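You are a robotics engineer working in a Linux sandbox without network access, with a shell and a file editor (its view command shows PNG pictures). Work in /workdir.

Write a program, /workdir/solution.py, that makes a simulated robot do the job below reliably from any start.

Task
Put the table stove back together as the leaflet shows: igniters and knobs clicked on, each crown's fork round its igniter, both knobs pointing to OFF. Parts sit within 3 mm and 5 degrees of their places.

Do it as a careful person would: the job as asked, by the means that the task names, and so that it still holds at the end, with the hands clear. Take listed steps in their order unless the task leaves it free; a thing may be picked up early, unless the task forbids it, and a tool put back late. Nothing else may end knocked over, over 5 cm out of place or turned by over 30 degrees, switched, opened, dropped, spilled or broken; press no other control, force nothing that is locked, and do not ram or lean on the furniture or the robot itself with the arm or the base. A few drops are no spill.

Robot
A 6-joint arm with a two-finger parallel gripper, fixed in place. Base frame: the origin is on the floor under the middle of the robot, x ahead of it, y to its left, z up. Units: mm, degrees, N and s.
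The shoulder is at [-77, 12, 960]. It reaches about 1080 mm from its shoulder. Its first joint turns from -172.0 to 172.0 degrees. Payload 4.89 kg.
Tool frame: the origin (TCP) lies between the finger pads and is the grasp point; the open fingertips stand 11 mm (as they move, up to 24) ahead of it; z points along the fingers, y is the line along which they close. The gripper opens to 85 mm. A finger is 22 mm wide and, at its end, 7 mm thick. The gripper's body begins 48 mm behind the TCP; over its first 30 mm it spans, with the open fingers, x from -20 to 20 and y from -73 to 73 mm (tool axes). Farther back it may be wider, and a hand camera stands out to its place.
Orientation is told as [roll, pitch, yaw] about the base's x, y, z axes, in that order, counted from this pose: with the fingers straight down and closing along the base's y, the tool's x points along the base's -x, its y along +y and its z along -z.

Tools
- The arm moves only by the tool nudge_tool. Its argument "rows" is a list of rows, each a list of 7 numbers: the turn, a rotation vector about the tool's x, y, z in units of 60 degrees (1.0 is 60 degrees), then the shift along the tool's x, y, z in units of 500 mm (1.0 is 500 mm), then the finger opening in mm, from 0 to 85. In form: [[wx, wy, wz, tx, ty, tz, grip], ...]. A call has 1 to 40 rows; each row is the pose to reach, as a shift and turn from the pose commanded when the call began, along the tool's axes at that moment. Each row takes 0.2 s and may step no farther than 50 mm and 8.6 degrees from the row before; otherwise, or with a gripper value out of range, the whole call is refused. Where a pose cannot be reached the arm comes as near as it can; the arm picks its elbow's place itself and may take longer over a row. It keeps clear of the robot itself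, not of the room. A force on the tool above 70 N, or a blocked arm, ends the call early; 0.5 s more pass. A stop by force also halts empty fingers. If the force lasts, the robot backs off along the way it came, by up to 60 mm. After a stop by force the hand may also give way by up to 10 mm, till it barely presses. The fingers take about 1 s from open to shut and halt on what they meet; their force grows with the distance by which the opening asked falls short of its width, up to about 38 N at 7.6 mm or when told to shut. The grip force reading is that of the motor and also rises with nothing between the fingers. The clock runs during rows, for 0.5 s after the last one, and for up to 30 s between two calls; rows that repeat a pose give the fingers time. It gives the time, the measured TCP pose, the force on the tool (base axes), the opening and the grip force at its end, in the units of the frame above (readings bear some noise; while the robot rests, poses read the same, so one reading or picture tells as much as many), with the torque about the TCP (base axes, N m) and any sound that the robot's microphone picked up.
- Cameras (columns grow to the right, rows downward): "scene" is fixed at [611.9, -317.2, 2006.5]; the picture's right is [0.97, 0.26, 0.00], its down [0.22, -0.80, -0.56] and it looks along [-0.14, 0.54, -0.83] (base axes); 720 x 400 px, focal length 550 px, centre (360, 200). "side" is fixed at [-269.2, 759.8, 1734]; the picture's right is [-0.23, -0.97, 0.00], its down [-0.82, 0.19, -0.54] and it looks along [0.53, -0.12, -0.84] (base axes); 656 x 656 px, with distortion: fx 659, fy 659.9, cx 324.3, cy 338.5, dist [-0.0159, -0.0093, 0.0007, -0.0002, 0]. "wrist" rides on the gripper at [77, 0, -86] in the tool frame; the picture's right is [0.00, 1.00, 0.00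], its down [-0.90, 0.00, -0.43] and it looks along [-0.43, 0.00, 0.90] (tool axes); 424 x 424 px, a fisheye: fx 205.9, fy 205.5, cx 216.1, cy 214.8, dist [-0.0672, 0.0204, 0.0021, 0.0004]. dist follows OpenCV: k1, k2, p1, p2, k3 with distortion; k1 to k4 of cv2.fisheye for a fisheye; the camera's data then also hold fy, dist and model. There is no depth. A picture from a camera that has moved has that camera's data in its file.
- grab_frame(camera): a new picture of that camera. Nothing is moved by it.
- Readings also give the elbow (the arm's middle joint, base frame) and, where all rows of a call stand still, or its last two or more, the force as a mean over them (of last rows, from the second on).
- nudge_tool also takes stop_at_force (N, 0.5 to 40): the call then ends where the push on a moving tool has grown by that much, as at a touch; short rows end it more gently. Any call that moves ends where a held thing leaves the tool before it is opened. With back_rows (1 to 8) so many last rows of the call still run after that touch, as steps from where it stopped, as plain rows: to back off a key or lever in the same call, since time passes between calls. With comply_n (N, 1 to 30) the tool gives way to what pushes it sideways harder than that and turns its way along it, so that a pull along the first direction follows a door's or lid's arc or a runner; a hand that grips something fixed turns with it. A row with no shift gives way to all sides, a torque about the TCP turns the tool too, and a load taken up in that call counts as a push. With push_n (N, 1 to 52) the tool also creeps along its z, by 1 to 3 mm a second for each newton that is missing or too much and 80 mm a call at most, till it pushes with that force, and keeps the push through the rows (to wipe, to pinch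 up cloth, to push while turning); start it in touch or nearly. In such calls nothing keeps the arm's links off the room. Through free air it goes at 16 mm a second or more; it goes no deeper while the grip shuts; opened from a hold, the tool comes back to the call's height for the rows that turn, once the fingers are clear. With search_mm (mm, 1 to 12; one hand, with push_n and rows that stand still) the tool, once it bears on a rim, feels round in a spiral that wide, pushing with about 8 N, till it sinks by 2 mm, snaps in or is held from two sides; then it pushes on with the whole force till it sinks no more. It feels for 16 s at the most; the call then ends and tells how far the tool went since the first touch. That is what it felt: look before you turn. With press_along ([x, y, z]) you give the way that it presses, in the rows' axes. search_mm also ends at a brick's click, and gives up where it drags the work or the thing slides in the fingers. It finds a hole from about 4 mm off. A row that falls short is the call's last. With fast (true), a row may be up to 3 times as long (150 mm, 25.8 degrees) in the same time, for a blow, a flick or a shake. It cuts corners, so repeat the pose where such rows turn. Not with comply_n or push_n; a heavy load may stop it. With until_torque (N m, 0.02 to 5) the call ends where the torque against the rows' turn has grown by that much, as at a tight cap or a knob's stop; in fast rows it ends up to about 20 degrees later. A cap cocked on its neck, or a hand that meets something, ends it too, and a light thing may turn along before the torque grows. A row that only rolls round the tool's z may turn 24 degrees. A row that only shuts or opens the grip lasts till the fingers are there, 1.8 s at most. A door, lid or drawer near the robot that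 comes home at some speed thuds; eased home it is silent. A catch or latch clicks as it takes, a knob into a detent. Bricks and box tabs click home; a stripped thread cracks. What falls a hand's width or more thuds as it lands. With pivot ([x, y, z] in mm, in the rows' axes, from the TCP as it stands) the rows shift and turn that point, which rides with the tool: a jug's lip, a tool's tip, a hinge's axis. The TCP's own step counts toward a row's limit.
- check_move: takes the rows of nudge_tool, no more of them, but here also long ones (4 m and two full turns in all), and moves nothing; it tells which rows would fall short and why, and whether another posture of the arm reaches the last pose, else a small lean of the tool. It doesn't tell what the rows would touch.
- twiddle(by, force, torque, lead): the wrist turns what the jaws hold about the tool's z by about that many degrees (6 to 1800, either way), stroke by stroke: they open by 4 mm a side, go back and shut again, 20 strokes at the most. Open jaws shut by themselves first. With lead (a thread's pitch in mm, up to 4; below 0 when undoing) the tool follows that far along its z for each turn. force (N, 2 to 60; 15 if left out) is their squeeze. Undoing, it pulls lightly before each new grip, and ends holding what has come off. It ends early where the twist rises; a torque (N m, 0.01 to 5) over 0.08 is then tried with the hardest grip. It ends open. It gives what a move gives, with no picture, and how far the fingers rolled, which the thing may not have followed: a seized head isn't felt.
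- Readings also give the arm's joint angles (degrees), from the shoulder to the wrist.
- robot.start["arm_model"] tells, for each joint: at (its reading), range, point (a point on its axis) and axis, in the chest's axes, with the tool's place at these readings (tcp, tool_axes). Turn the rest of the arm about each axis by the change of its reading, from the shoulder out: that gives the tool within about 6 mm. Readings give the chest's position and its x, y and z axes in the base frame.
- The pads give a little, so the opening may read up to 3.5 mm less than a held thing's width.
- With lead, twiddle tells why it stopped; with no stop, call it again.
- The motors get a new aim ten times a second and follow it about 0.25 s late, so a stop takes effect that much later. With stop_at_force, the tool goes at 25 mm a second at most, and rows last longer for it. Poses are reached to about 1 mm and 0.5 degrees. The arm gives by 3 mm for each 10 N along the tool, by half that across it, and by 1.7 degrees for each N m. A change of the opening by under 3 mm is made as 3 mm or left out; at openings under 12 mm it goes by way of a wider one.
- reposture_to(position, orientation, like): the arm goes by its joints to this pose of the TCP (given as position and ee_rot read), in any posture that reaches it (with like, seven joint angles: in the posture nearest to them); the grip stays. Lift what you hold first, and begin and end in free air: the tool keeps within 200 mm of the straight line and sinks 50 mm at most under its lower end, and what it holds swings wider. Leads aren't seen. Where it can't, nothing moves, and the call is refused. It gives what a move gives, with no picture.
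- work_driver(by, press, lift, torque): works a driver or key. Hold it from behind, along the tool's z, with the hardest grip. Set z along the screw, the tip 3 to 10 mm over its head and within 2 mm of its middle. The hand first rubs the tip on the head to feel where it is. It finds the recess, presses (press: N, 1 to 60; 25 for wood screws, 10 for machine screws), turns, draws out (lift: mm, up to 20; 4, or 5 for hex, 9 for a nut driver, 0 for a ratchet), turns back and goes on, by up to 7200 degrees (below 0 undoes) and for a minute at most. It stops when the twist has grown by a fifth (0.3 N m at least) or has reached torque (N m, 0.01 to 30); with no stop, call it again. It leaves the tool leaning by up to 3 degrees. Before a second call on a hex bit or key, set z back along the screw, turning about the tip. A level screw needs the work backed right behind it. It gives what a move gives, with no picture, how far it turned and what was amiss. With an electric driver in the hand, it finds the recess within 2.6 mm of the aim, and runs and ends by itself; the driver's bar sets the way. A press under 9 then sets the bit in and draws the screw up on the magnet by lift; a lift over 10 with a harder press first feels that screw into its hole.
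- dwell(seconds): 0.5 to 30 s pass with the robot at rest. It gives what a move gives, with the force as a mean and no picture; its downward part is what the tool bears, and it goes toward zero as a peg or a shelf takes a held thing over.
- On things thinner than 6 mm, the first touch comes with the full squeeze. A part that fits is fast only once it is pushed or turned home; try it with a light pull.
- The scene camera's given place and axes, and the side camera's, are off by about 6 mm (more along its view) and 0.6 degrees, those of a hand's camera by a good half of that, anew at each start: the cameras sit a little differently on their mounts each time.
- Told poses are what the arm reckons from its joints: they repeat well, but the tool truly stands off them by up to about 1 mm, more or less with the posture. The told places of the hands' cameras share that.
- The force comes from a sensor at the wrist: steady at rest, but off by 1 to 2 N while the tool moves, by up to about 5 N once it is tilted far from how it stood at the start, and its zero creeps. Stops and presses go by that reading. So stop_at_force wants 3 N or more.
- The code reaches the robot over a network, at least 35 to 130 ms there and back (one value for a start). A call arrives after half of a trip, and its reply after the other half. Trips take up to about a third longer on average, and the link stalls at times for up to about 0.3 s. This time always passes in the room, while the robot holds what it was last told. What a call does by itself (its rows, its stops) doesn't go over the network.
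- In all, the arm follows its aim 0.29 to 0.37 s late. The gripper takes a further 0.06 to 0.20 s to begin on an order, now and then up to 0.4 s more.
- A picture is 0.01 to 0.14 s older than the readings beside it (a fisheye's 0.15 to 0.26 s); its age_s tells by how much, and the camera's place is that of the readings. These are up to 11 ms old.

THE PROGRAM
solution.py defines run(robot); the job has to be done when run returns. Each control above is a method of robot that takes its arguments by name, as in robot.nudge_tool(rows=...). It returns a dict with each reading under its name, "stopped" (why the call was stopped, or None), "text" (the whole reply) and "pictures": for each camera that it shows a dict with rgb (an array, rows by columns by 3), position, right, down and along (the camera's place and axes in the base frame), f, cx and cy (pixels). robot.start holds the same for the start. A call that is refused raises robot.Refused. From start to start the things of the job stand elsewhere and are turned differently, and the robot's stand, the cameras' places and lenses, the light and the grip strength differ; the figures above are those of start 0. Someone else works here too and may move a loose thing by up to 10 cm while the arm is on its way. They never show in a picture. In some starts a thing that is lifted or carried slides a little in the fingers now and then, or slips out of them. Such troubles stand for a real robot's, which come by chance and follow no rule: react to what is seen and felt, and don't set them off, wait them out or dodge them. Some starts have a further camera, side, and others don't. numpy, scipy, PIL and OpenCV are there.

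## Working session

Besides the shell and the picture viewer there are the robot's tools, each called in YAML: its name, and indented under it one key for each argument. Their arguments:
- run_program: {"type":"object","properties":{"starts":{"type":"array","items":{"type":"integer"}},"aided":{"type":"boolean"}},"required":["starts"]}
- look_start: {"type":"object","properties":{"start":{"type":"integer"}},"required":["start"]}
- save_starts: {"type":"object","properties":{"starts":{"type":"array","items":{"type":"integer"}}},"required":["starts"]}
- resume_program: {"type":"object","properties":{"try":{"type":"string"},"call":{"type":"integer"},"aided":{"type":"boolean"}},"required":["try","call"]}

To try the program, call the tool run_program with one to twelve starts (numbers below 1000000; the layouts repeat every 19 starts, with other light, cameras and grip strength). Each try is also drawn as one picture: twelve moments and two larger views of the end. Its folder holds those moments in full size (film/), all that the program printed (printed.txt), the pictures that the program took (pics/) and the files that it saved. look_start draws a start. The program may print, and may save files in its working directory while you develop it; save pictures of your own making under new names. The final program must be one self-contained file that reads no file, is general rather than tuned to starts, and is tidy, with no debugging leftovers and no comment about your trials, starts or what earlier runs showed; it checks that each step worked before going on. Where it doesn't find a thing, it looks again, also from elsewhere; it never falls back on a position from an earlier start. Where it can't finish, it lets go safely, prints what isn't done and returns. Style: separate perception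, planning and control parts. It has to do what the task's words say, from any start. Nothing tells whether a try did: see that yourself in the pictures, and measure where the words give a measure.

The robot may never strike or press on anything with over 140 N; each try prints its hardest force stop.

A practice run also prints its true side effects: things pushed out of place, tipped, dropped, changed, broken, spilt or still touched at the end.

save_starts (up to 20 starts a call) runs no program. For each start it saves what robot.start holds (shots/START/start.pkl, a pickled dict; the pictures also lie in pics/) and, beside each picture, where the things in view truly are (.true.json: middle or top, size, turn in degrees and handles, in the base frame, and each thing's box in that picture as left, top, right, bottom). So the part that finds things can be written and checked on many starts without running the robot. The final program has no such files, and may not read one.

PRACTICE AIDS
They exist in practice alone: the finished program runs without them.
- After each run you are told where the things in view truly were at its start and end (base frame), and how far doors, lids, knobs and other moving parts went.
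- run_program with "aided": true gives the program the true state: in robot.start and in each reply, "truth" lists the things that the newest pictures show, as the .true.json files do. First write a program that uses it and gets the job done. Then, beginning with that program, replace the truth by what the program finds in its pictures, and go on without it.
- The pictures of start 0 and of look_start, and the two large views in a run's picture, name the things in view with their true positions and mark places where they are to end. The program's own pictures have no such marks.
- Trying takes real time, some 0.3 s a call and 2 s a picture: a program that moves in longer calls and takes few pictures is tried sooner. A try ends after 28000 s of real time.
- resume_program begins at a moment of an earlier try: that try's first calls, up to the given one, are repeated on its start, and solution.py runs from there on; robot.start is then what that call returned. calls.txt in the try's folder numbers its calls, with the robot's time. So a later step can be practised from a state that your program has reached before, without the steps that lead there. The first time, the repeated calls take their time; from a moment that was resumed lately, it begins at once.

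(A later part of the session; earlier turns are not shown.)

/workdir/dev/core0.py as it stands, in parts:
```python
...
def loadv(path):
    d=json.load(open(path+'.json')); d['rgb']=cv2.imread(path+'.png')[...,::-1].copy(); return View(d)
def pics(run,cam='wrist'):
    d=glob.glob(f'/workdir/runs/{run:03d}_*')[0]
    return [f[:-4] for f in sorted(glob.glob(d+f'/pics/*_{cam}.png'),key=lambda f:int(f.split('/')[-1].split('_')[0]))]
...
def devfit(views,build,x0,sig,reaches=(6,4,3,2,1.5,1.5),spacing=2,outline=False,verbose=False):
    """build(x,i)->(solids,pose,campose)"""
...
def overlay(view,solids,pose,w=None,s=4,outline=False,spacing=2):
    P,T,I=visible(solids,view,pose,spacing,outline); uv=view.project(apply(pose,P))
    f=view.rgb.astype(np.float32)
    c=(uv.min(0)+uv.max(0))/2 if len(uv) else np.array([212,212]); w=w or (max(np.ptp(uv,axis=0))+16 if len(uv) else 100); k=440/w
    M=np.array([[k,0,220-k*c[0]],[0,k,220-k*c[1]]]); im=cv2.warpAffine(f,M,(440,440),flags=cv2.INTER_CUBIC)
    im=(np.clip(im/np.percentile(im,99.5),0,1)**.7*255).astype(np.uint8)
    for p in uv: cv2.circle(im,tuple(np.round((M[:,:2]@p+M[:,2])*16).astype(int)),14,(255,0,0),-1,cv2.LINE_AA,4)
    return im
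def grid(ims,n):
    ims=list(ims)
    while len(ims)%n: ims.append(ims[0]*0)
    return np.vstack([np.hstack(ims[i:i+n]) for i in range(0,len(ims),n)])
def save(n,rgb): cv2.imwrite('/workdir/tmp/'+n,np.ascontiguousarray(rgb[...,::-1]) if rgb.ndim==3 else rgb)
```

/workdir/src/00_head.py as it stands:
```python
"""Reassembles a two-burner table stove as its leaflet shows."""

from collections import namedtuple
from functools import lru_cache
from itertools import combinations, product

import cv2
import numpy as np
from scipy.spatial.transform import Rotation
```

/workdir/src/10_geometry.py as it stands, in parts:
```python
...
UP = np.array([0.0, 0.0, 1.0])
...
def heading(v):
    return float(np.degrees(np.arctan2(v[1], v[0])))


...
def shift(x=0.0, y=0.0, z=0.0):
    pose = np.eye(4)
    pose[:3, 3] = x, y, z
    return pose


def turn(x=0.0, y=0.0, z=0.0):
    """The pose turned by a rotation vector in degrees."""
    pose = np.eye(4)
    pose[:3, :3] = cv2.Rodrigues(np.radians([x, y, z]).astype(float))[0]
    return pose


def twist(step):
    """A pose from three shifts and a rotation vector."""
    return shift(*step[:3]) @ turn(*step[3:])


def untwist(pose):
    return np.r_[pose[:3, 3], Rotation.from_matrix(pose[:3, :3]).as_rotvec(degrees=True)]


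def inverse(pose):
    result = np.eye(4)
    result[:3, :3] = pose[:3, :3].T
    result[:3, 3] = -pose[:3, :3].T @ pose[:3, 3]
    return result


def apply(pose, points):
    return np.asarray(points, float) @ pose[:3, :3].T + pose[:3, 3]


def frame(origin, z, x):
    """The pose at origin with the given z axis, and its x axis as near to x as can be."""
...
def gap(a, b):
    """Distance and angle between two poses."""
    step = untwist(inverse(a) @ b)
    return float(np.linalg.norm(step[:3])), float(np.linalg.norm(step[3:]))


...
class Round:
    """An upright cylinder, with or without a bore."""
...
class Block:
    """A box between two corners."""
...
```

run_program:
  starts: [0]
  aided: true

```text
start 0: the program ran to its end; ended at 97 s after 78 calls; force stops 0; side effects: none; picture: runs/007_start0/film.png
truly, at the start (base frame, mm): table stove middle [317.0, 543.0, 778.0], turned -45.0 degrees; drip ring middle [-26.0, 780.0, 754.0], turned -45.0 degrees; mixer tube middle [106.0, 676.0, 761.0], turned 9.0 degrees; large burner crown middle [134.0, 742.0, 758.0], turned -45.0 degrees; large burner cap middle [230.0, 838.0, 756.0], turned -45.0 degrees; pan support middle [96.0, 902.0, 777.0], turned -45.0 degrees; drip ring middle [578.0, 191.0, 754.0], turned -128.0 degrees; mixer tube middle [465.0, 310.0, 761.0], turned -45.0 degrees; small burner crown middle [514.0, 359.0, 758.0], turned -45.0 degrees; small burner cap middle [644.0, 410.0, 756.0], turned 135.0 degrees; pan support middle [741.0, 309.0, 776.0], turned -56.0 degrees; igniter middle [151.0, 822.0, 753.0], turned 41.0 degrees; stove knob middle [12.0, 637.0, 761.0], turned 21.0 degrees; igniter middle [562.0, 438.0, 753.0], turned -52.0 degrees; stove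 knob middle [345.0, 286.0, 753.0], turned -41.0 degrees; grey drying board middle [73.0, 808.0, 748.0], turned -45.0 degrees
truly, at the end (base frame, mm): table stove middle [317.0, 543.0, 778.0], turned -45.0 degrees; drip ring middle [-26.0, 780.0, 754.0], turned -45.0 degrees; mixer tube middle [106.0, 676.0, 761.0], turned 9.0 degrees; large burner crown middle [134.0, 742.0, 758.0], turned -45.0 degrees; large burner cap middle [230.0, 838.0, 756.0], turned -45.0 degrees; pan support middle [96.0, 902.0, 777.0], turned -45.0 degrees; drip ring middle [578.0, 191.0, 754.0], turned -128.0 degrees; mixer tube middle [465.0, 310.0, 761.0], turned -45.0 degrees; small burner crown middle [514.0, 359.0, 758.0], turned -45.0 degrees; small burner cap middle [644.0, 410.0, 756.0], turned 135.0 degrees; pan support middle [741.0, 309.0, 776.0], turned -56.0 degrees; igniter middle [151.0, 822.0, 753.0], turned 41.0 degrees; stove knob middle [12.0, 637.0, 761.0], turned 21.0 degrees; igniter middle [562.0, 438.0, 753.0], turned -52.0 degrees; stove knob middle [345.0, 286.0, 753.0], turned -41.0 degrees; blue drying board middle [582.0, 299.0, 748.0], turned -45.0 degrees
x [0.0, 1.1, 1.1, 1.1, 1.1, 1.0, 2.1, 2.0, 2.1, 2.1, 2.1, 3.2, 3.2, 3.2]
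xb [3.2, 3.2, 3.2, 2.1, 2.1, 2.1, 2.1, 2.1, 1.1, 1.1, 1.1, 1.1, 1.1, 0.2]
y [[0.2, 0.2, -0.2], [-0.1, 1.1, 0.0], [-0.1, 1.1, 0.0], [-0.1, 1.1, 0.0], [0.7, 2.5, -0.1], [0.7, 2.5, -0.1], [0.7, 2.5, -0.1], [0.7, 2.5, -0.1]]
wx [[0.5, 3.6, -0.1, 0.4, 0.1, -0.0], [0.5, 3.6, 0.0, 0.4, 0.1, -0.0], [0.5, 3.6, 0.0, 0.4, 0.1, -0.0], [0.5, 3.6, 0.0, 0.4, 0.1, -0.0], [0.6, 2.4, -0.1, 0.9, 0.2, -0.0], [0.6, 2.4, -0.1, 0.9, 0.2, -0.0], [0.6, 2.4, -0.1, 0.9, 0.2, -0.0], [0.6, 2.5, -0.1, 1.4, 0.3, -0.0]]
wb [ 0.38  3.34 -0.1   0.1  -0.   -0.  ]
d 1 [ 1.86  2.58 -0.3   0.1  -0.   -0.  ]
d 1 [ 2.6   2.89 -0.1   0.1  -0.   -0.  ]
d -1 [ 1.73  2.61  0.1   0.1  -0.   -0.  ]
d -1 [ 0.38  3.34  0.    0.1  -0.   -0.  ]
d 1.4 [ 1.77  2.53 -0.2   0.1  -0.   -0.  ]
d 1.4 [ 2.78  2.99 -0.    0.1  -0.   -0.  ]
d -1.4 [ 1.9   2.71 -0.1   0.1  -0.   -0.  ]
d -1.4 [ 0.85  2.34  0.2   0.1  -0.   -0.  ]
d 2.5 [ 2.74  2.85 -0.    0.1  -0.   -0.  ]
d 2.5 [ 4.9   2.71 -0.21  0.1  -0.   -0.  ]
d -2.5 [ 2.9   3.18 -0.1   0.1  -0.   -0.  ]
d -2.5 [ 0.82  2.78 -0.1   0.1  -0.   -0.  ]
pivot [ 0.82  2.78 -0.1   0.1  -0.    1.  ] [ 0.82  2.78 -0.1   0.1  -0.   -0.  ]
pivot [ 0.82  2.78 -0.1   0.1  -0.    1.  ] [ 0.9   2.83 -0.1   0.1  -0.   -0.  ]
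pivot [ 0.9   2.83 -0.1   0.1  -0.    1.1 ] [ 0.9   2.83 -0.1   0.1  -0.    0.1 ]
pivot [ 0.85  2.92 -0.1   0.1  -0.    1.2 ] [ 0.85  2.92 -0.1   0.1  -0.    0.2 ]
guard [ 2.04  3.26 -0.    0.1  -0.    0.2 ]
guard [ 1.96  3.21  0.1   0.1  -0.    0.2 ]
guard [ 1.96  3.21  0.1   0.1  -0.    0.2 ]
guard [ 1.96  3.21 -0.    0.1  -0.    0.2 ]
guardz [ 2.9   3.39  3.    0.1  -0.    0.2 ]
guardz [ 2.82  3.34  5.8   0.1  -0.    0.2 ]
guardz [ 3.68  2.67  8.29  0.1  -0.    0.2 ]
guardz [ 3.85  2.99 11.59  0.1  -0.    0.2 ]
comply [ 3.85  2.99 11.49  0.1  -0.    0.2 ]
comply [ 4.88  3.   11.69  0.1  -0.    0.2 ]
comply [ 4.79  2.95 11.69  0.1  -0.    0.2 ]
comply [ 4.83  3.09 11.69  0.1  -0.    0.2 ]
```

```bash
cd /workdir; head -c 1200 runs/007*/printed.txt
```

```text
x [0.0, 1.1, 1.1, 1.1, 1.1, 1.0, 2.1, 2.0, 2.1, 2.1, 2.1, 3.2, 3.2, 3.2]
xb [3.2, 3.2, 3.2, 2.1, 2.1, 2.1, 2.1, 2.1, 1.1, 1.1, 1.1, 1.1, 1.1, 0.2]
y [[0.2, 0.2, -0.2], [-0.1, 1.1, 0.0], [-0.1, 1.1, 0.0], [-0.1, 1.1, 0.0], [0.7, 2.5, -0.1], [0.7, 2.5, -0.1], [0.7, 2.5, -0.1], [0.7, 2.5, -0.1]]
wx [[0.5, 3.6, -0.1, 0.4, 0.1, -0.0], [0.5, 3.6, 0.0, 0.4, 0.1, -0.0], [0.5, 3.6, 0.0, 0.4, 0.1, -0.0], [0.5, 3.6, 0.0, 0.4, 0.1, -0.0], [0.6, 2.4, -0.1, 0.9, 0.2, -0.0], [0.6, 2.4, -0.1, 0.9, 0.2, -0.0], [0.6, 2.4, -0.1, 0.9, 0.2, -0.0], [0.6, 2.5, -0.1, 1.4, 0.3, -0.0]]
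wb [ 0.38  3.34 -0.1   0.1  -0.   -0.  ]
d 1 [ 1.86  2.58 -0.3   0.1  -0.   -0.  ]
d 1 [ 2.6   2.89 -0.1   0.1  -0.   -0.  ]
d -1 [ 1.73  2.61  0.1   0.1  -0.   -0.  ]
d -1 [ 0.38  3.34  0.    0.1  -0.   -0.  ]
d 1.4 [ 1.77  2.53 -0.2   0.1  -0.   -0.  ]
d 1.4 [ 2.78  2.99 -0.    0.1  -0.   -0.  ]
d -1.4 [ 1.9   2.71 -0.1   0.1  -0.   -0.  ]
d -1.4 [ 0.85  2.34  0.2   0.1  -0.   -0.  ]
d 2.5 [ 2.74  2.85 -0.    0.1  -0.   -0.  ]
d 2.5 [ 4.9   2.71 -0.21  0.1  -0.   -0.  ]
d -2.5 [ 2.9   3.18 -0.1   0.1  -0.   -0.  ]
d -2.5 [ 0.82  2.78 -0.1   0.1  -0.   -0.  ]
pivot [ 0.82  2.78 -0.1   0.1  -0.    1.  ] [ 0.82  2.78 -0.1   0.
```

```bash
cd /workdir/dev; cat > m5.py <<'EOF'
from core0 import *
np.set_printoptions(precision=2,suppress=True,linewidth=150)
A=[loadv(f) for f in pics(4)]
mount=twist([2.09,1.25,6.75,0,-.04,-.18])
def part(name,idx,P,G,mk,sig=[3,3,3,.5,.5,5],outline=False,reaches=(6,4,3,2,2,1.5,1.5),spacing=2):
    W=[A[i] for i in idx]
    x,s,rms=devfit(W,lambda x,i:(mk(dict(zip(G,x[6:]))),P@twist(x[:6]),W[i].told@mount),[0]*6+list(G.values()),sig+[2]*len(G),reaches=reaches,outline=outline,spacing=spacing)
    g=dict(zip(G,x[6:])); p=P@twist(x[:6]); print(name,p[:3,3],p[:3,2],heading(p[:3,0]),heading(p[:3,2]),rms.round(2),{k:round(float(v),2) for k,v in g.items()})
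    return [overlay(v,mk(g),p,outline=outline,spacing=spacing) for v in W]
ig=lambda g:[Round(g['r'],0,g['h']),Round(g['e'],g['h'],g['H'])]
ims=part('ig',[25,26],frame([562,438,755],[np.cos(.97),-np.sin(.97),0],UP)@shift(z=-14.5),dict(r=5.5,h=25,e=1,H=29),ig,sig=[3,3,3,10,10,.1],spacing=1)
ims+=part('ig2',[43,44,45],frame([151.5,821.5,755],[.7,.7,0],UP)@shift(z=-14.5),dict(r=5.5,h=25,e=1,H=29),ig,sig=[3,3,3,10,10,.1],spacing=1)[:1]
def crown(g): return [Round(g['r'],g['z1'],g['h'],g['b']),Round(g['r2'],0,g['z1'],g['b'])]+[Block([s*g['fi'],-g['r2']+3,g['f0']],[s*g['fo'],-g['fl'],g['f1']]) for s in(-1,1)]
ims+=part('crown',[46,47,48],shift(76.5,733,750)@turn(z=-48),dict(r=29,z1=9.5,h=20.5,b=13,r2=28,fi=7,fo=10,f0=2,f1=7.5,fl=41),crown)
def sup(g):
    S=[]
    for a in (0,90,180,270):
        t=turn(z=a)
        S+=[Block([-g['o'],g['i'],0],[g['o'],g['o'],g['h']],t),Block([-g['w'],g['u0'],g['h']],[g['w'],g['u1'],g['z0']],t),Block([-g['w'],g['t'],g['z0']],[g['w'],g['u1'],g['H']],t)]
    return S
ims+=part('sup',[40,41,42],shift(741,309,748.5)@turn(z=-56)@turn(x=0,y=3),dict(o=75,i=68,h=8,w=2.5,u0=68,u1=75,z0=50,H=58,t=36),sup,sig=[3,3,3,4,4,4],outline=True,reaches=(12,10,8,6,4,3,2,2,1.5),spacing=3)
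save('a.png',grid(ims,3))
EOF
python3 m5.py
```

```text
ig [555.18 450.28 755.67] [ 0.53 -0.85 -0.01] -56.81466621937964 -58.05250061405125 0.22 {'r': 5.19, 'h': 24.41, 'e': 1.03, 'H': 28.46}
ig2 [139.6  810.85 756.81] [0.76 0.65 0.04] -137.10167469124283 40.795298159261634 0.21 {'r': 4.8, 'h': 25.91, 'e': 0.94, 'H': 26.01}
crown [ 76.19 733.29 751.52] [-0.   -0.01  1.  ] -47.9143067015612 -108.11319703689354 0.22 {'r': 29.06, 'z1': 8.77, 'h': 18.98, 'b': 12.26, 'r2': 25.17, 'fi': 6.65, 'fo': 10.4, 'f0': 5.25, 'f1': 5.3, 'fl': 40.53}
sup [739.49 308.85 749.4 ] [ 0.07 -0.01  1.  ] -55.716289001370875 -6.45750533558866 0.22 {'o': 75.21, 'i': 69.16, 'h': 8.4, 'w': 2.98, 'u0': 69.8, 'u1': 74.76, 'z0': 49.18, 'H': 56.62, 't': 35.65}
```

View /workdir/tmp/a.png

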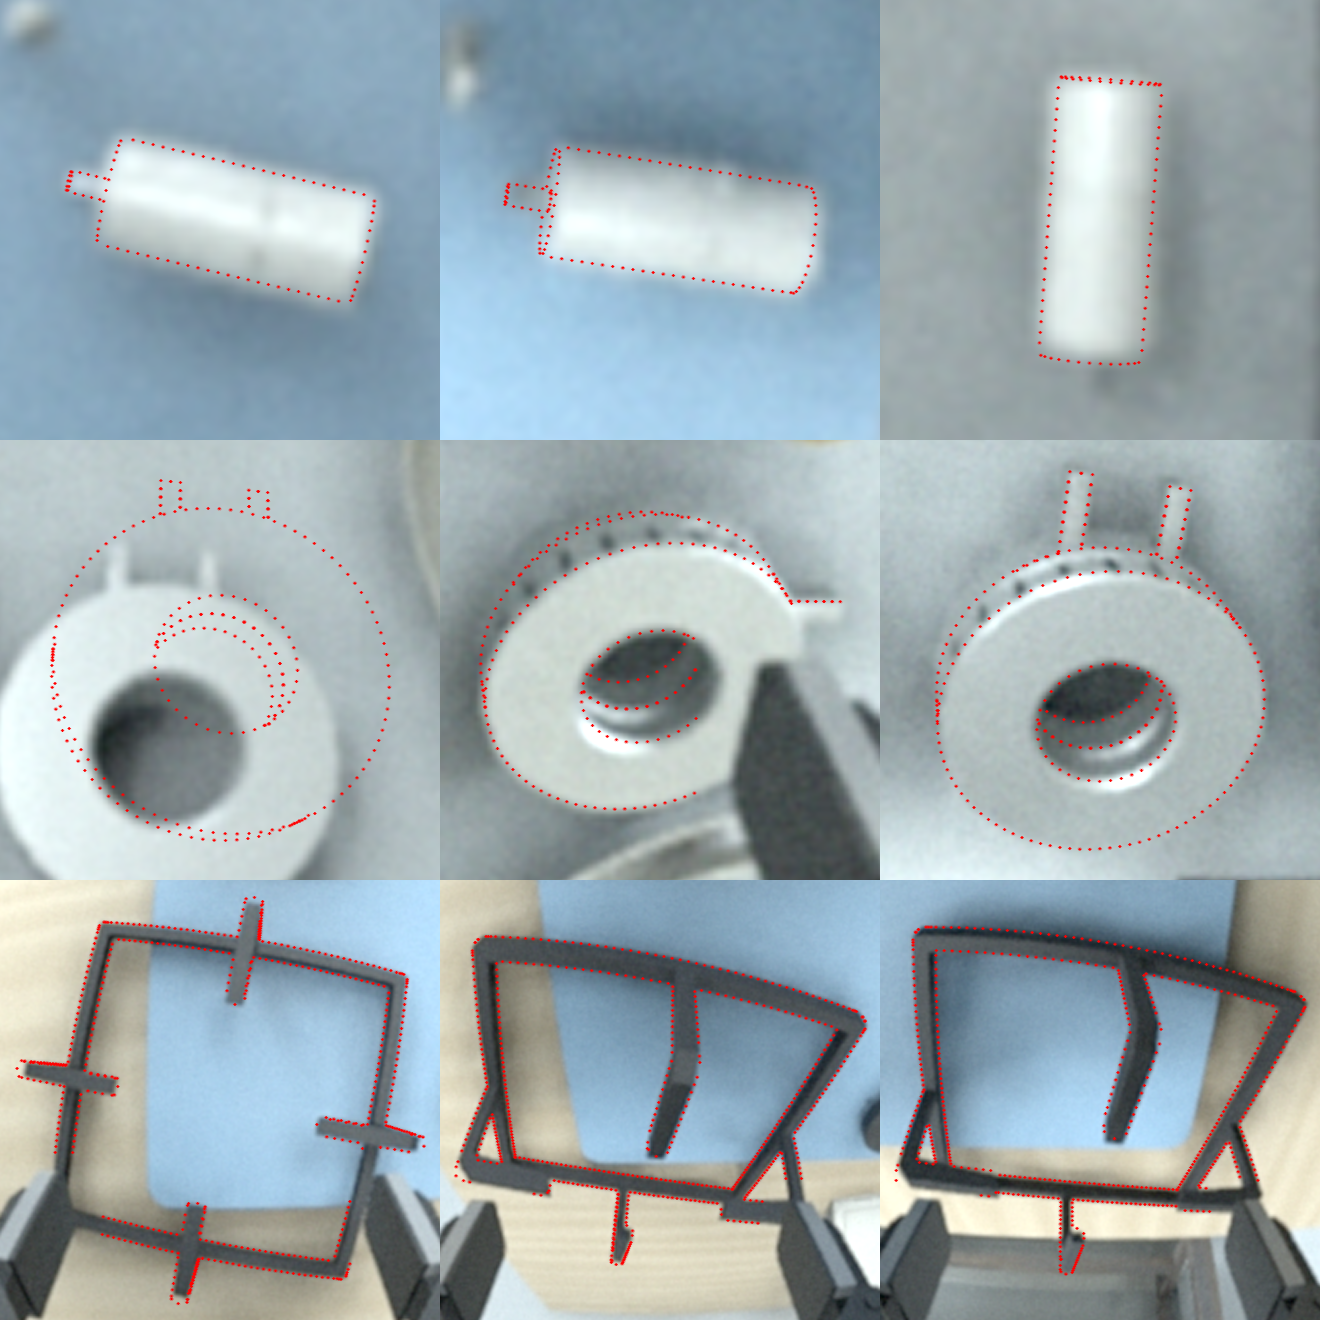

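```bash
cd /workdir; cat > dev/base2.py <<'EOF'
import json
np.set_printoptions(precision=1,suppress=True,linewidth=200)
D0=np.diag([-1.,1,-1,1])
def pose_of(r):
    T=shift(*r['position']); T[:3,:3]=Rotation.from_euler('xyz',r['ee_rot'],degrees=True).as_matrix(); return T@D0
def tip(w): return 24.5-57+np.sqrt(57**2-((w-11)/2)**2)
def hand(p,yaw,tilt=0): return shift(*p)@turn(z=yaw)@D0@turn(y=tilt)
def brief(r):
    return ' | '.join(l for l in r['text'].split('\n') if not l.startswith(('chest','elbow','joint','t:','force:' if 'mean force' in r else 'xx'))).replace('position: ','').replace('ee_rot: ','').replace('grip_width','w').replace('finger_force','ff').replace('; the commanded pose now lies on the row\'s line, as far along as the tool got','').replace('the force on the tool changed by as much as was asked','F')
class A2:
    def __init__(s,robot): s.r=robot; s.last=robot.start; s.cmd=pose_of(s.last); s.g=s.last['grip_width'] if s.last['finger_force']<5 else 0; s.g=min(85,s.g); s.n=0
    @property
    def pose(s): return pose_of(s.last)
    def go(s,T=None,g=None,step=45,astep=8,hold=0,tag='',**kw):
        T=s.cmd if T is None else T; s.g=s.g if g is None else g
        d,a=gap(s.cmd,T); n=int(max(1,np.ceil(d/step),np.ceil(a/astep)))
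        u=untwist(inverse(s.cmd)@T); rows=[list(u[3:]*i/n/60)+list(u[:3]*i/n/500)+[s.g] for i in list(range(1,n+1))+[n]*hold]
        s.last=s.r.nudge_tool(rows=[[float(x) for x in r] for r in rows],**kw); s.n+=1
        if s.last['stopped'] or 'out of reach' in s.last['text'] or 'push_n' in kw or 'comply_n' in kw: s.cmd=s.pose
        else: s.cmd=T
        if tag: print(s.n,tag,kw,'->',brief(s.last))
    def up(s,dz,**kw): s.go(shift(z=dz)@s.cmd,**kw)
    def pic(s,c='wrist'): s.n+=1; s.last_pic=s.r.grab_frame(camera=c); return s.last_pic
    def truth(s,name):
        r=s.pic()
        print('   TRUTH',s.n,[(t['centre'],t['yaw'],t['tilt'],t['foot_top_z']) for t in r['truth'] if name in t['name']])
EOF
cat > dev/e5.py <<'EOF'
def run(robot):
    a=A2(robot); S=shift(316.7,543,800.7)@turn(z=-45); W=lambda *p:apply(S,p)
    d=np.array([np.cos(np.radians(-58)),np.sin(np.radians(-58)),0]); c=np.array([561.8,439.7,753.5])
    a.go(hand([400,450,930],0),g=25)
    a.go(hand(c+[0,0,100],-58),g=25); a.go(hand(c+[0,0,35],-58),hold=1); a.truth('igniter')
    a.go(hand([c[0],c[1],748+1.5+24.5],-58),step=3,stop_at_force=5,tag='down'); a.go(g=0,tag='close'); a.truth('igniter')
    a.up(90,tag='lift'); a.truth('igniter')
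    # lay on the stove with the electrode toward stove +x
    a.go(hand(W(0,-85,40),-45)); a.go(hand(W(0,-85,20),-45),step=2,stop_at_force=3,tag='lay'); a.go(g=22,tag='open'); a.truth('igniter')
    a.up(25,hold=1); a.truth('igniter')
    # tilted pick: camera (tool +x) up, body toward +x => tool z toward -x
    ang=50
    z=S[:3,:3]@[-np.sin(np.radians(ang)),0,-np.cos(np.radians(ang))]
    T=frame([0,0,0],z,UP)
    corner=W(-12.5+19,0-85,1.0)
    T=shift(*(corner-apply(T,[-11,0,24.5])))@T
    print(T)
    a.go(shift(z=25)@T,hold=1,tag='pre'); a.truth('igniter')
    a.go(shift(z=-3)@T,step=3,stop_at_force=3,tag='touch'); a.up(1,tag='up'); a.go(g=0,tag='close'); a.truth('igniter')
    part=frame(W(-12.5,-85,5.5),S[:3,0],UP); held=inverse(a.pose)@part
    a.up(40,tag='lift'); a.truth('igniter')
    goal=frame(W(0,-85,0),UP,-S[:3,0]); T=goal@inverse(held); print(T)
    a.go(shift(z=25)@T,hold=1,tag='turned'); a.truth('igniter'); a.pic('side')
    a.go(shift(z=-4)@T,step=2,stop_at_force=3,tag='stand'); a.truth('igniter'); a.go(g=22,tag='open'); a.truth('igniter')
    a.up(40); a.truth('igniter')
    T=hand(W(0,-85,14+24.5),45)
    a.go(shift(z=25)@T,hold=1); a.truth('igniter'); a.go(T,step=3,stop_at_force=4,tag='down'); a.go(g=0,tag='close'); a.truth('igniter')
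    a.up(30); T=hand(W(100,-1,4+14+24.5),45); a.go(shift(z=16)@T,hold=1,tag='hover'); a.truth('igniter')
    a.go(shift(z=-2)@T,step=2,stop_at_force=4,tag='insert'); a.truth('igniter')
    for i in range(6): a.up(-2,hold=2,tag='press')
    a.truth('igniter'); a.up(9,hold=2,tag='relax');a.go(g=22,tag='open'); a.up(30,hold=1); a.truth('igniter')
EOF
cat src/00_head.py src/10_geometry.py dev/base2.py dev/e5.py > solution.py
```

```text
(no output)
```

run_program:
  starts: [0]
  aided: true

```text
start 0: the program ran to its end; ended at 59 s after 53 calls; force stops 0; side effects: none; picture: runs/008_start0/film.png
truly, at the start (base frame, mm): table stove middle [317.0, 543.0, 778.0], turned -45.0 degrees; drip ring middle [-26.0, 780.0, 754.0], turned -45.0 degrees; mixer tube middle [106.0, 676.0, 761.0], turned 9.0 degrees; large burner crown middle [134.0, 742.0, 758.0], turned -45.0 degrees; large burner cap middle [230.0, 838.0, 756.0], turned -45.0 degrees; pan support middle [96.0, 902.0, 777.0], turned -45.0 degrees; drip ring middle [578.0, 191.0, 754.0], turned -128.0 degrees; mixer tube middle [465.0, 310.0, 761.0], turned -45.0 degrees; small burner crown middle [514.0, 359.0, 758.0], turned -45.0 degrees; small burner cap middle [644.0, 410.0, 756.0], turned 135.0 degrees; pan support middle [741.0, 309.0, 776.0], turned -56.0 degrees; igniter middle [151.0, 822.0, 753.0], turned 41.0 degrees; stove knob middle [12.0, 637.0, 761.0], turned 21.0 degrees; igniter middle [562.0, 438.0, 753.0], turned -52.0 degrees; stove knob middle [345.0, 286.0, 753.0], turned -41.0 degrees; grey drying board middle [73.0, 808.0, 748.0], turned -45.0 degrees
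truly, at the end (base frame, mm): table stove middle [317.0, 543.0, 778.0], turned -45.0 degrees; drip ring middle [-26.0, 780.0, 754.0], turned -45.0 degrees; mixer tube middle [106.0, 676.0, 761.0], turned 9.0 degrees; large burner crown middle [134.0, 742.0, 758.0], turned -45.0 degrees; large burner cap middle [230.0, 838.0, 756.0], turned -45.0 degrees; pan support middle [96.0, 902.0, 777.0], turned -45.0 degrees; drip ring middle [578.0, 191.0, 754.0], turned -128.0 degrees; mixer tube middle [465.0, 310.0, 761.0], turned -45.0 degrees; small burner crown middle [514.0, 359.0, 758.0], turned -45.0 degrees; small burner cap middle [644.0, 410.0, 756.0], turned 135.0 degrees; pan support middle [741.0, 309.0, 776.0], turned -56.0 degrees; igniter middle [151.0, 822.0, 753.0], turned 41.0 degrees; stove knob middle [12.0, 637.0, 761.0], turned 21.0 degrees; igniter middle [387.0, 472.0, 821.0], turned 104.0 degrees; stove knob middle [345.0, 286.0, 753.0], turned -41.0 degrees; blue drying board middle [582.0, 299.0, 748.0], turned -45.0 degrees
14.0], 110.0, 0, [800.0, 829.0])]
   TRUTH 34 [([151.0, 822.0, 753.0], 41.0, 90, [748.0, 759.0]), ([258.0, 483.0, 814.0], 110.0, 0, [800.0, 829.0])]
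35 down {'stop_at_force': 4} -> [256.2, 482.5, 838.6] | [0.2, 0.0, 45.2] | force: [-0.5, 0.1, 0.4] | moment: [0.01, -0.08, 0.03] | w: 21.6 | ff: 0.0
36 close {} -> [256.3, 482.5, 838.9] | [-0.2, 0.2, 45.2] | mean force: [-0.4, -0.08, 0.57] | moment: [-0.04, -0.1, 0.02] | w: 10.8 | ff: 37.8
   TRUTH 37 [([151.0, 822.0, 753.0], 41.0, 90, [748.0, 759.0]), ([257.0, 483.0, 815.0], 110.0, 1, [800.0, 829.0])]
39 hover {} -> [386.4, 470.9, 858.9] | [-0.2, 0.0, 45.2] | force: [-0.5, -0.6, 0.2] | moment: [0.08, -0.06, 0.02] | w: 10.8 | ff: 37.8
   TRUTH 40 [([151.0, 822.0, 753.0], 41.0, 90, [748.0, 759.0]), ([387.0, 472.0, 834.0], 110.0, 1, [820.0, 849.0])]
41 insert {'stop_at_force': 4} -> [386.0, 471.1, 851.4] | [-0.2, 0.0, 45.2] | force: [-0.7, -0.1, -0.1] | moment: [0.01, -0.08, 0.02] | w: 10.8 | ff: 38.2 | stopped in row 6: F
   TRUTH 42 [([151.0, 822.0, 753.0], 41.0, 90, [748.0, 759.0]), ([387.0, 472.0, 827.0], 110.0, 1, [812.0, 842.0])]
43 press {} -> [385.9, 471.3, 851.4] | [-0.4, 0.1, 45.2] | mean force: [-1.11, -3.25, 4.85] | moment: [-0.08, -0.03, 0.02] | w: 10.8 | ff: 37.9
44 press {} -> [385.9, 471.2, 851.4] | [-0.2, 0.0, 45.2] | mean force: [-2.15, -1.93, 9.48] | moment: [-0.11, 0.03, 0.01] | w: 10.8 | ff: 38.0
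45 press {} -> [385.9, 471.3, 851.3] | [-0.2, 0.0, 45.2] | mean force: [-2.89, -2.08, 13.85] | moment: [-0.08, 0.04, 0.02] | w: 10.8 | ff: 37.2
46 press {} -> [386.3, 471.4, 843.7] | [-0.2, -0.1, 45.2] | mean force: [-0.79, -0.2, 5.08] | moment: [0.08, -0.08, 0.02] | w: 10.8 | ff: 37.9 | heard: snap
47 press {} -> [386.3, 471.3, 843.7] | [-0.2, -0.1, 45.2] | mean force: [-1.27, -1.04, 5.23] | moment: [-0.02, -0.07, 0.03] | w: 10.8 | ff: 37.4
48 press {} -> [386.3, 471.3, 843.7] | [-0.2, -0.1, 45.2] | mean force: [-2.06, -1.73, 9.93] | moment: [0.01, -0.06, 0.03] | w: 10.8 | ff: 38.3
   TRUTH 49 [([151.0, 822.0, 753.0], 41.0, 90, [748.0, 759.0]), ([387.0, 472.0, 819.0], 110.0, 2, [805.0, 834.0])]
50 relax {} -> [386.3, 471.3, 843.7] | [-0.2, 0.0, 45.2] | mean force: [1.32, 1.32, -11.42] | moment: [0.11, -0.09, 0.02] | w: 10.8 | ff: 36.9
51 open {} -> [386.3, 471.8, 844.9] | [-0.2, 0.0, 45.2] | mean force: [-0.27, -0.04, 0.34] | moment: [0.0, -0.07, 0.01] | w: 21.6 | ff: 0.1 | heard: pop
   TRUTH 53 [([151.0, 822.0, 753.0], 41.0, 90, [748.0, 759.0]), ([387.0, 472.0, 821.0], 104.0, 0, [806.0, 835.0])]
```

```bash
cd /workdir; cat runs/008*/printed.txt | sed 's/(\[15[12].0, 82[12].0, 753.0\][^)]*), //'
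```

```text
   TRUTH 4 [([562.0, 438.0, 753.0], -52.0, 90, [748.0, 759.0])]
5 down {'stop_at_force': 5} -> [562.2, 440.0, 774.3] | [-0.2, 0.0, -58.0] | force: [-0.3, -0.2, 0.3] | moment: [0.05, -0.05, 0.03] | w: 25.2 | ff: 0.1
6 close {} -> [562.2, 440.0, 774.3] | [-0.2, 0.0, -58.0] | mean force: [-0.19, -0.16, 0.01] | moment: [0.05, -0.03, 0.03] | w: 10.8 | ff: 38.3
   TRUTH 7 [([562.0, 439.0, 753.0], -50.0, 90, [748.0, 759.0])]
8 lift {} -> [562.0, 439.7, 864.5] | [0.1, 0.0, -58.0] | force: [-0.4, 0.2, -0.7] | moment: [-0.02, -0.08, 0.01] | w: 10.8 | ff: 37.7
   TRUTH 9 [([562.0, 439.0, 844.0], -114.0, 90, [838.0, 849.0])]
11 lay {'stop_at_force': 3} -> [257.0, 483.1, 826.0] | [0.1, -0.3, -45.3] | force: [-0.2, 0.4, 0.1] | moment: [-0.05, -0.04, 0.02] | w: 10.8 | ff: 38.0 | stopped in row 10: F
12 open {} -> [257.0, 483.1, 826.0] | [0.1, -0.3, -45.3] | mean force: [-0.11, 0.16, -0.01] | moment: [-0.02, -0.02, 0.02] | w: 22.1 | ff: 0.1
   TRUTH 13 [([258.0, 483.0, 805.0], 44.0, 90, [799.0, 812.0])]
   TRUTH 15 [([258.0, 483.0, 805.0], 44.0, 90, [799.0, 812.0])]
[[ -0.5   0.7  -0.5 269.5]
 [  0.5   0.7   0.5 470. ]
 [  0.8   0.   -0.6 825.9]
 [  0.    0.    0.    1. ]]
16 pre {} -> [269.9, 470.1, 851.0] | [0.1, 50.1, -44.7] | force: [-1.3, 2.0, 0.1] | moment: [-0.15, -0.21, 0.05] | w: 22.1 | ff: 0.0
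   TRUTH 17 [([258.0, 483.0, 805.0], 44.0, 90, [799.0, 812.0])]
18 touch {'stop_at_force': 3} -> [269.5, 470.2, 824.3] | [0.1, 50.1, -44.6] | force: [-1.0, 2.0, 1.2] | moment: [-0.17, -0.21, 0.11] | w: 22.1 | ff: 0.0 | stopped in row 10: F
19 up {} -> [269.6, 470.5, 825.4] | [0.1, 50.1, -44.7] | force: [-0.9, 1.8, 0.7] | moment: [-0.2, -0.21, 0.09] | w: 22.1 | ff: 0.2
20 close {} -> [269.6, 470.5, 825.5] | [0.1, 50.1, -44.7] | mean force: [-0.93, 1.86, 0.87] | moment: [-0.19, -0.22, 0.08] | w: 10.8 | ff: 37.6
   TRUTH 21 [([257.0, 482.0, 805.0], 43.0, 90, [798.0, 813.0])]
22 lift {} -> [269.2, 470.1, 865.6] | [0.0, 50.1, -44.7] | force: [-1.3, 1.5, 0.1] | moment: [-0.11, -0.22, 0.04] | w: 10.8 | ff: 37.3
   TRUTH 23 [([257.0, 482.0, 846.0], 43.0, 90, [838.0, 853.0])]
[[ -0.5   0.7   0.5 243.3]
 [  0.5   0.7  -0.5 496.8]
 [ -0.6  -0.   -0.8 831.2]
 [  0.    0.    0.    1. ]]
24 turned {} -> [243.2, 496.8, 856.1] | [-0.4, -39.7, -44.9] | force: [0.8, 0.4, -1.6] | moment: [-0.18, 0.01, -0.02] | w: 10.8 | ff: 37.6
   TRUTH 25 [([257.0, 483.0, 838.0], 110.0, 2, [823.0, 853.0])]
27 stand {'stop_at_force': 3} -> [243.7, 497.1, 832.9] | [-0.4, -39.6, -44.9] | force: [0.6, 0.1, -1.0] | moment: [-0.08, 0.03, 0.01] | w: 10.8 | ff: 37.5 | stopped in row 15: F
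   TRUTH 28 [([257.0, 483.0, 815.0], 110.0, 2, [800.0, 829.0])]
29 open {} -> [243.7, 497.1, 832.9] | [-0.4, -39.6, -44.9] | mean force: [0.32, -0.12, -1.16] | moment: [-0.04, 0.0, 0.06] | w: 21.6 | ff: 0.0
   TRUTH 30 [([258.0, 483.0, 814.0], 110.0, 0, [800.0, 829.0])]
   TRUTH 32 [([258.0, 483.0, 814.0], 110.0, 0, [800.0, 829.0])]
   TRUTH 34 [([258.0, 483.0, 814.0], 110.0, 0, [800.0, 829.0])]
35 down {'stop_at_force': 4} -> [256.2, 482.5, 838.6] | [0.2, 0.0, 45.2] | force: [-0.5, 0.1, 0.4] | moment: [0.01, -0.08, 0.03] | w: 21.6 | ff: 0.0
36 close {} -> [256.3, 482.5, 838.9] | [-0.2, 0.2, 45.2] | mean force: [-0.4, -0.08, 0.57] | moment: [-0.04, -0.1, 0.02] | w: 10.8 | ff: 37.8
   TRUTH 37 [([257.0, 483.0, 815.0], 110.0, 1, [800.0, 829.0])]
39 hover {} -> [386.4, 470.9, 858.9] | [-0.2, 0.0, 45.2] | force: [-0.5, -0.6, 0.2] | moment: [0.08, -0.06, 0.02] | w: 10.8 | ff: 37.8
   TRUTH 40 [([387.0, 472.0, 834.0], 110.0, 1, [820.0, 849.0])]
41 insert {'stop_at_force': 4} -> [386.0, 471.1, 851.4] | [-0.2, 0.0, 45.2] | force: [-0.7, -0.1, -0.1] | moment: [0.01, -0.08, 0.02] | w: 10.8 | ff: 38.2 | stopped in row 6: F
   TRUTH 42 [([387.0, 472.0, 827.0], 110.0, 1, [812.0, 842.0])]
43 press {} -> [385.9, 471.3, 851.4] | [-0.4, 0.1, 45.2] | mean force: [-1.11, -3.25, 4.85] | moment: [-0.08, -0.03, 0.02] | w: 10.8 | ff: 37.9
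44 press {} -> [385.9, 471.2, 851.4] | [-0.2, 0.0, 45.2] | mean force: [-2.15, -1.93, 9.48] | moment: [-0.11, 0.03, 0.01] | w: 10.8 | ff: 38.0
45 press {} -> [385.9, 471.3, 851.3] | [-0.2, 0.0, 45.2] | mean force: [-2.89, -2.08, 13.85] | moment: [-0.08, 0.04, 0.02] | w: 10.8 | ff: 37.2
46 press {} -> [386.3, 471.4, 843.7] | [-0.2, -0.1, 45.2] | mean force: [-0.79, -0.2, 5.08] | moment: [0.08, -0.08, 0.02] | w: 10.8 | ff: 37.9 | heard: snap
47 press {} -> [386.3, 471.3, 843.7] | [-0.2, -0.1, 45.2] | mean force: [-1.27, -1.04, 5.23] | moment: [-0.02, -0.07, 0.03] | w: 10.8 | ff: 37.4
48 press {} -> [386.3, 471.3, 843.7] | [-0.2, -0.1, 45.2] | mean force: [-2.06, -1.73, 9.93] | moment: [0.01, -0.06, 0.03] | w: 10.8 | ff: 38.3
   TRUTH 49 [([387.0, 472.0, 819.0], 110.0, 2, [805.0, 834.0])]
50 relax {} -> [386.3, 471.3, 843.7] | [-0.2, 0.0, 45.2] | mean force: [1.32, 1.32, -11.42] | moment: [0.11, -0.09, 0.02] | w: 10.8 | ff: 36.9
51 open {} -> [386.3, 471.8, 844.9] | [-0.2, 0.0, 45.2] | mean force: [-0.27, -0.04, 0.34] | moment: [0.0, -0.07, 0.01] | w: 21.6 | ff: 0.1 | heard: pop
   TRUTH 53 [([387.0, 472.0, 821.0], 104.0, 0, [806.0, 835.0])]
```

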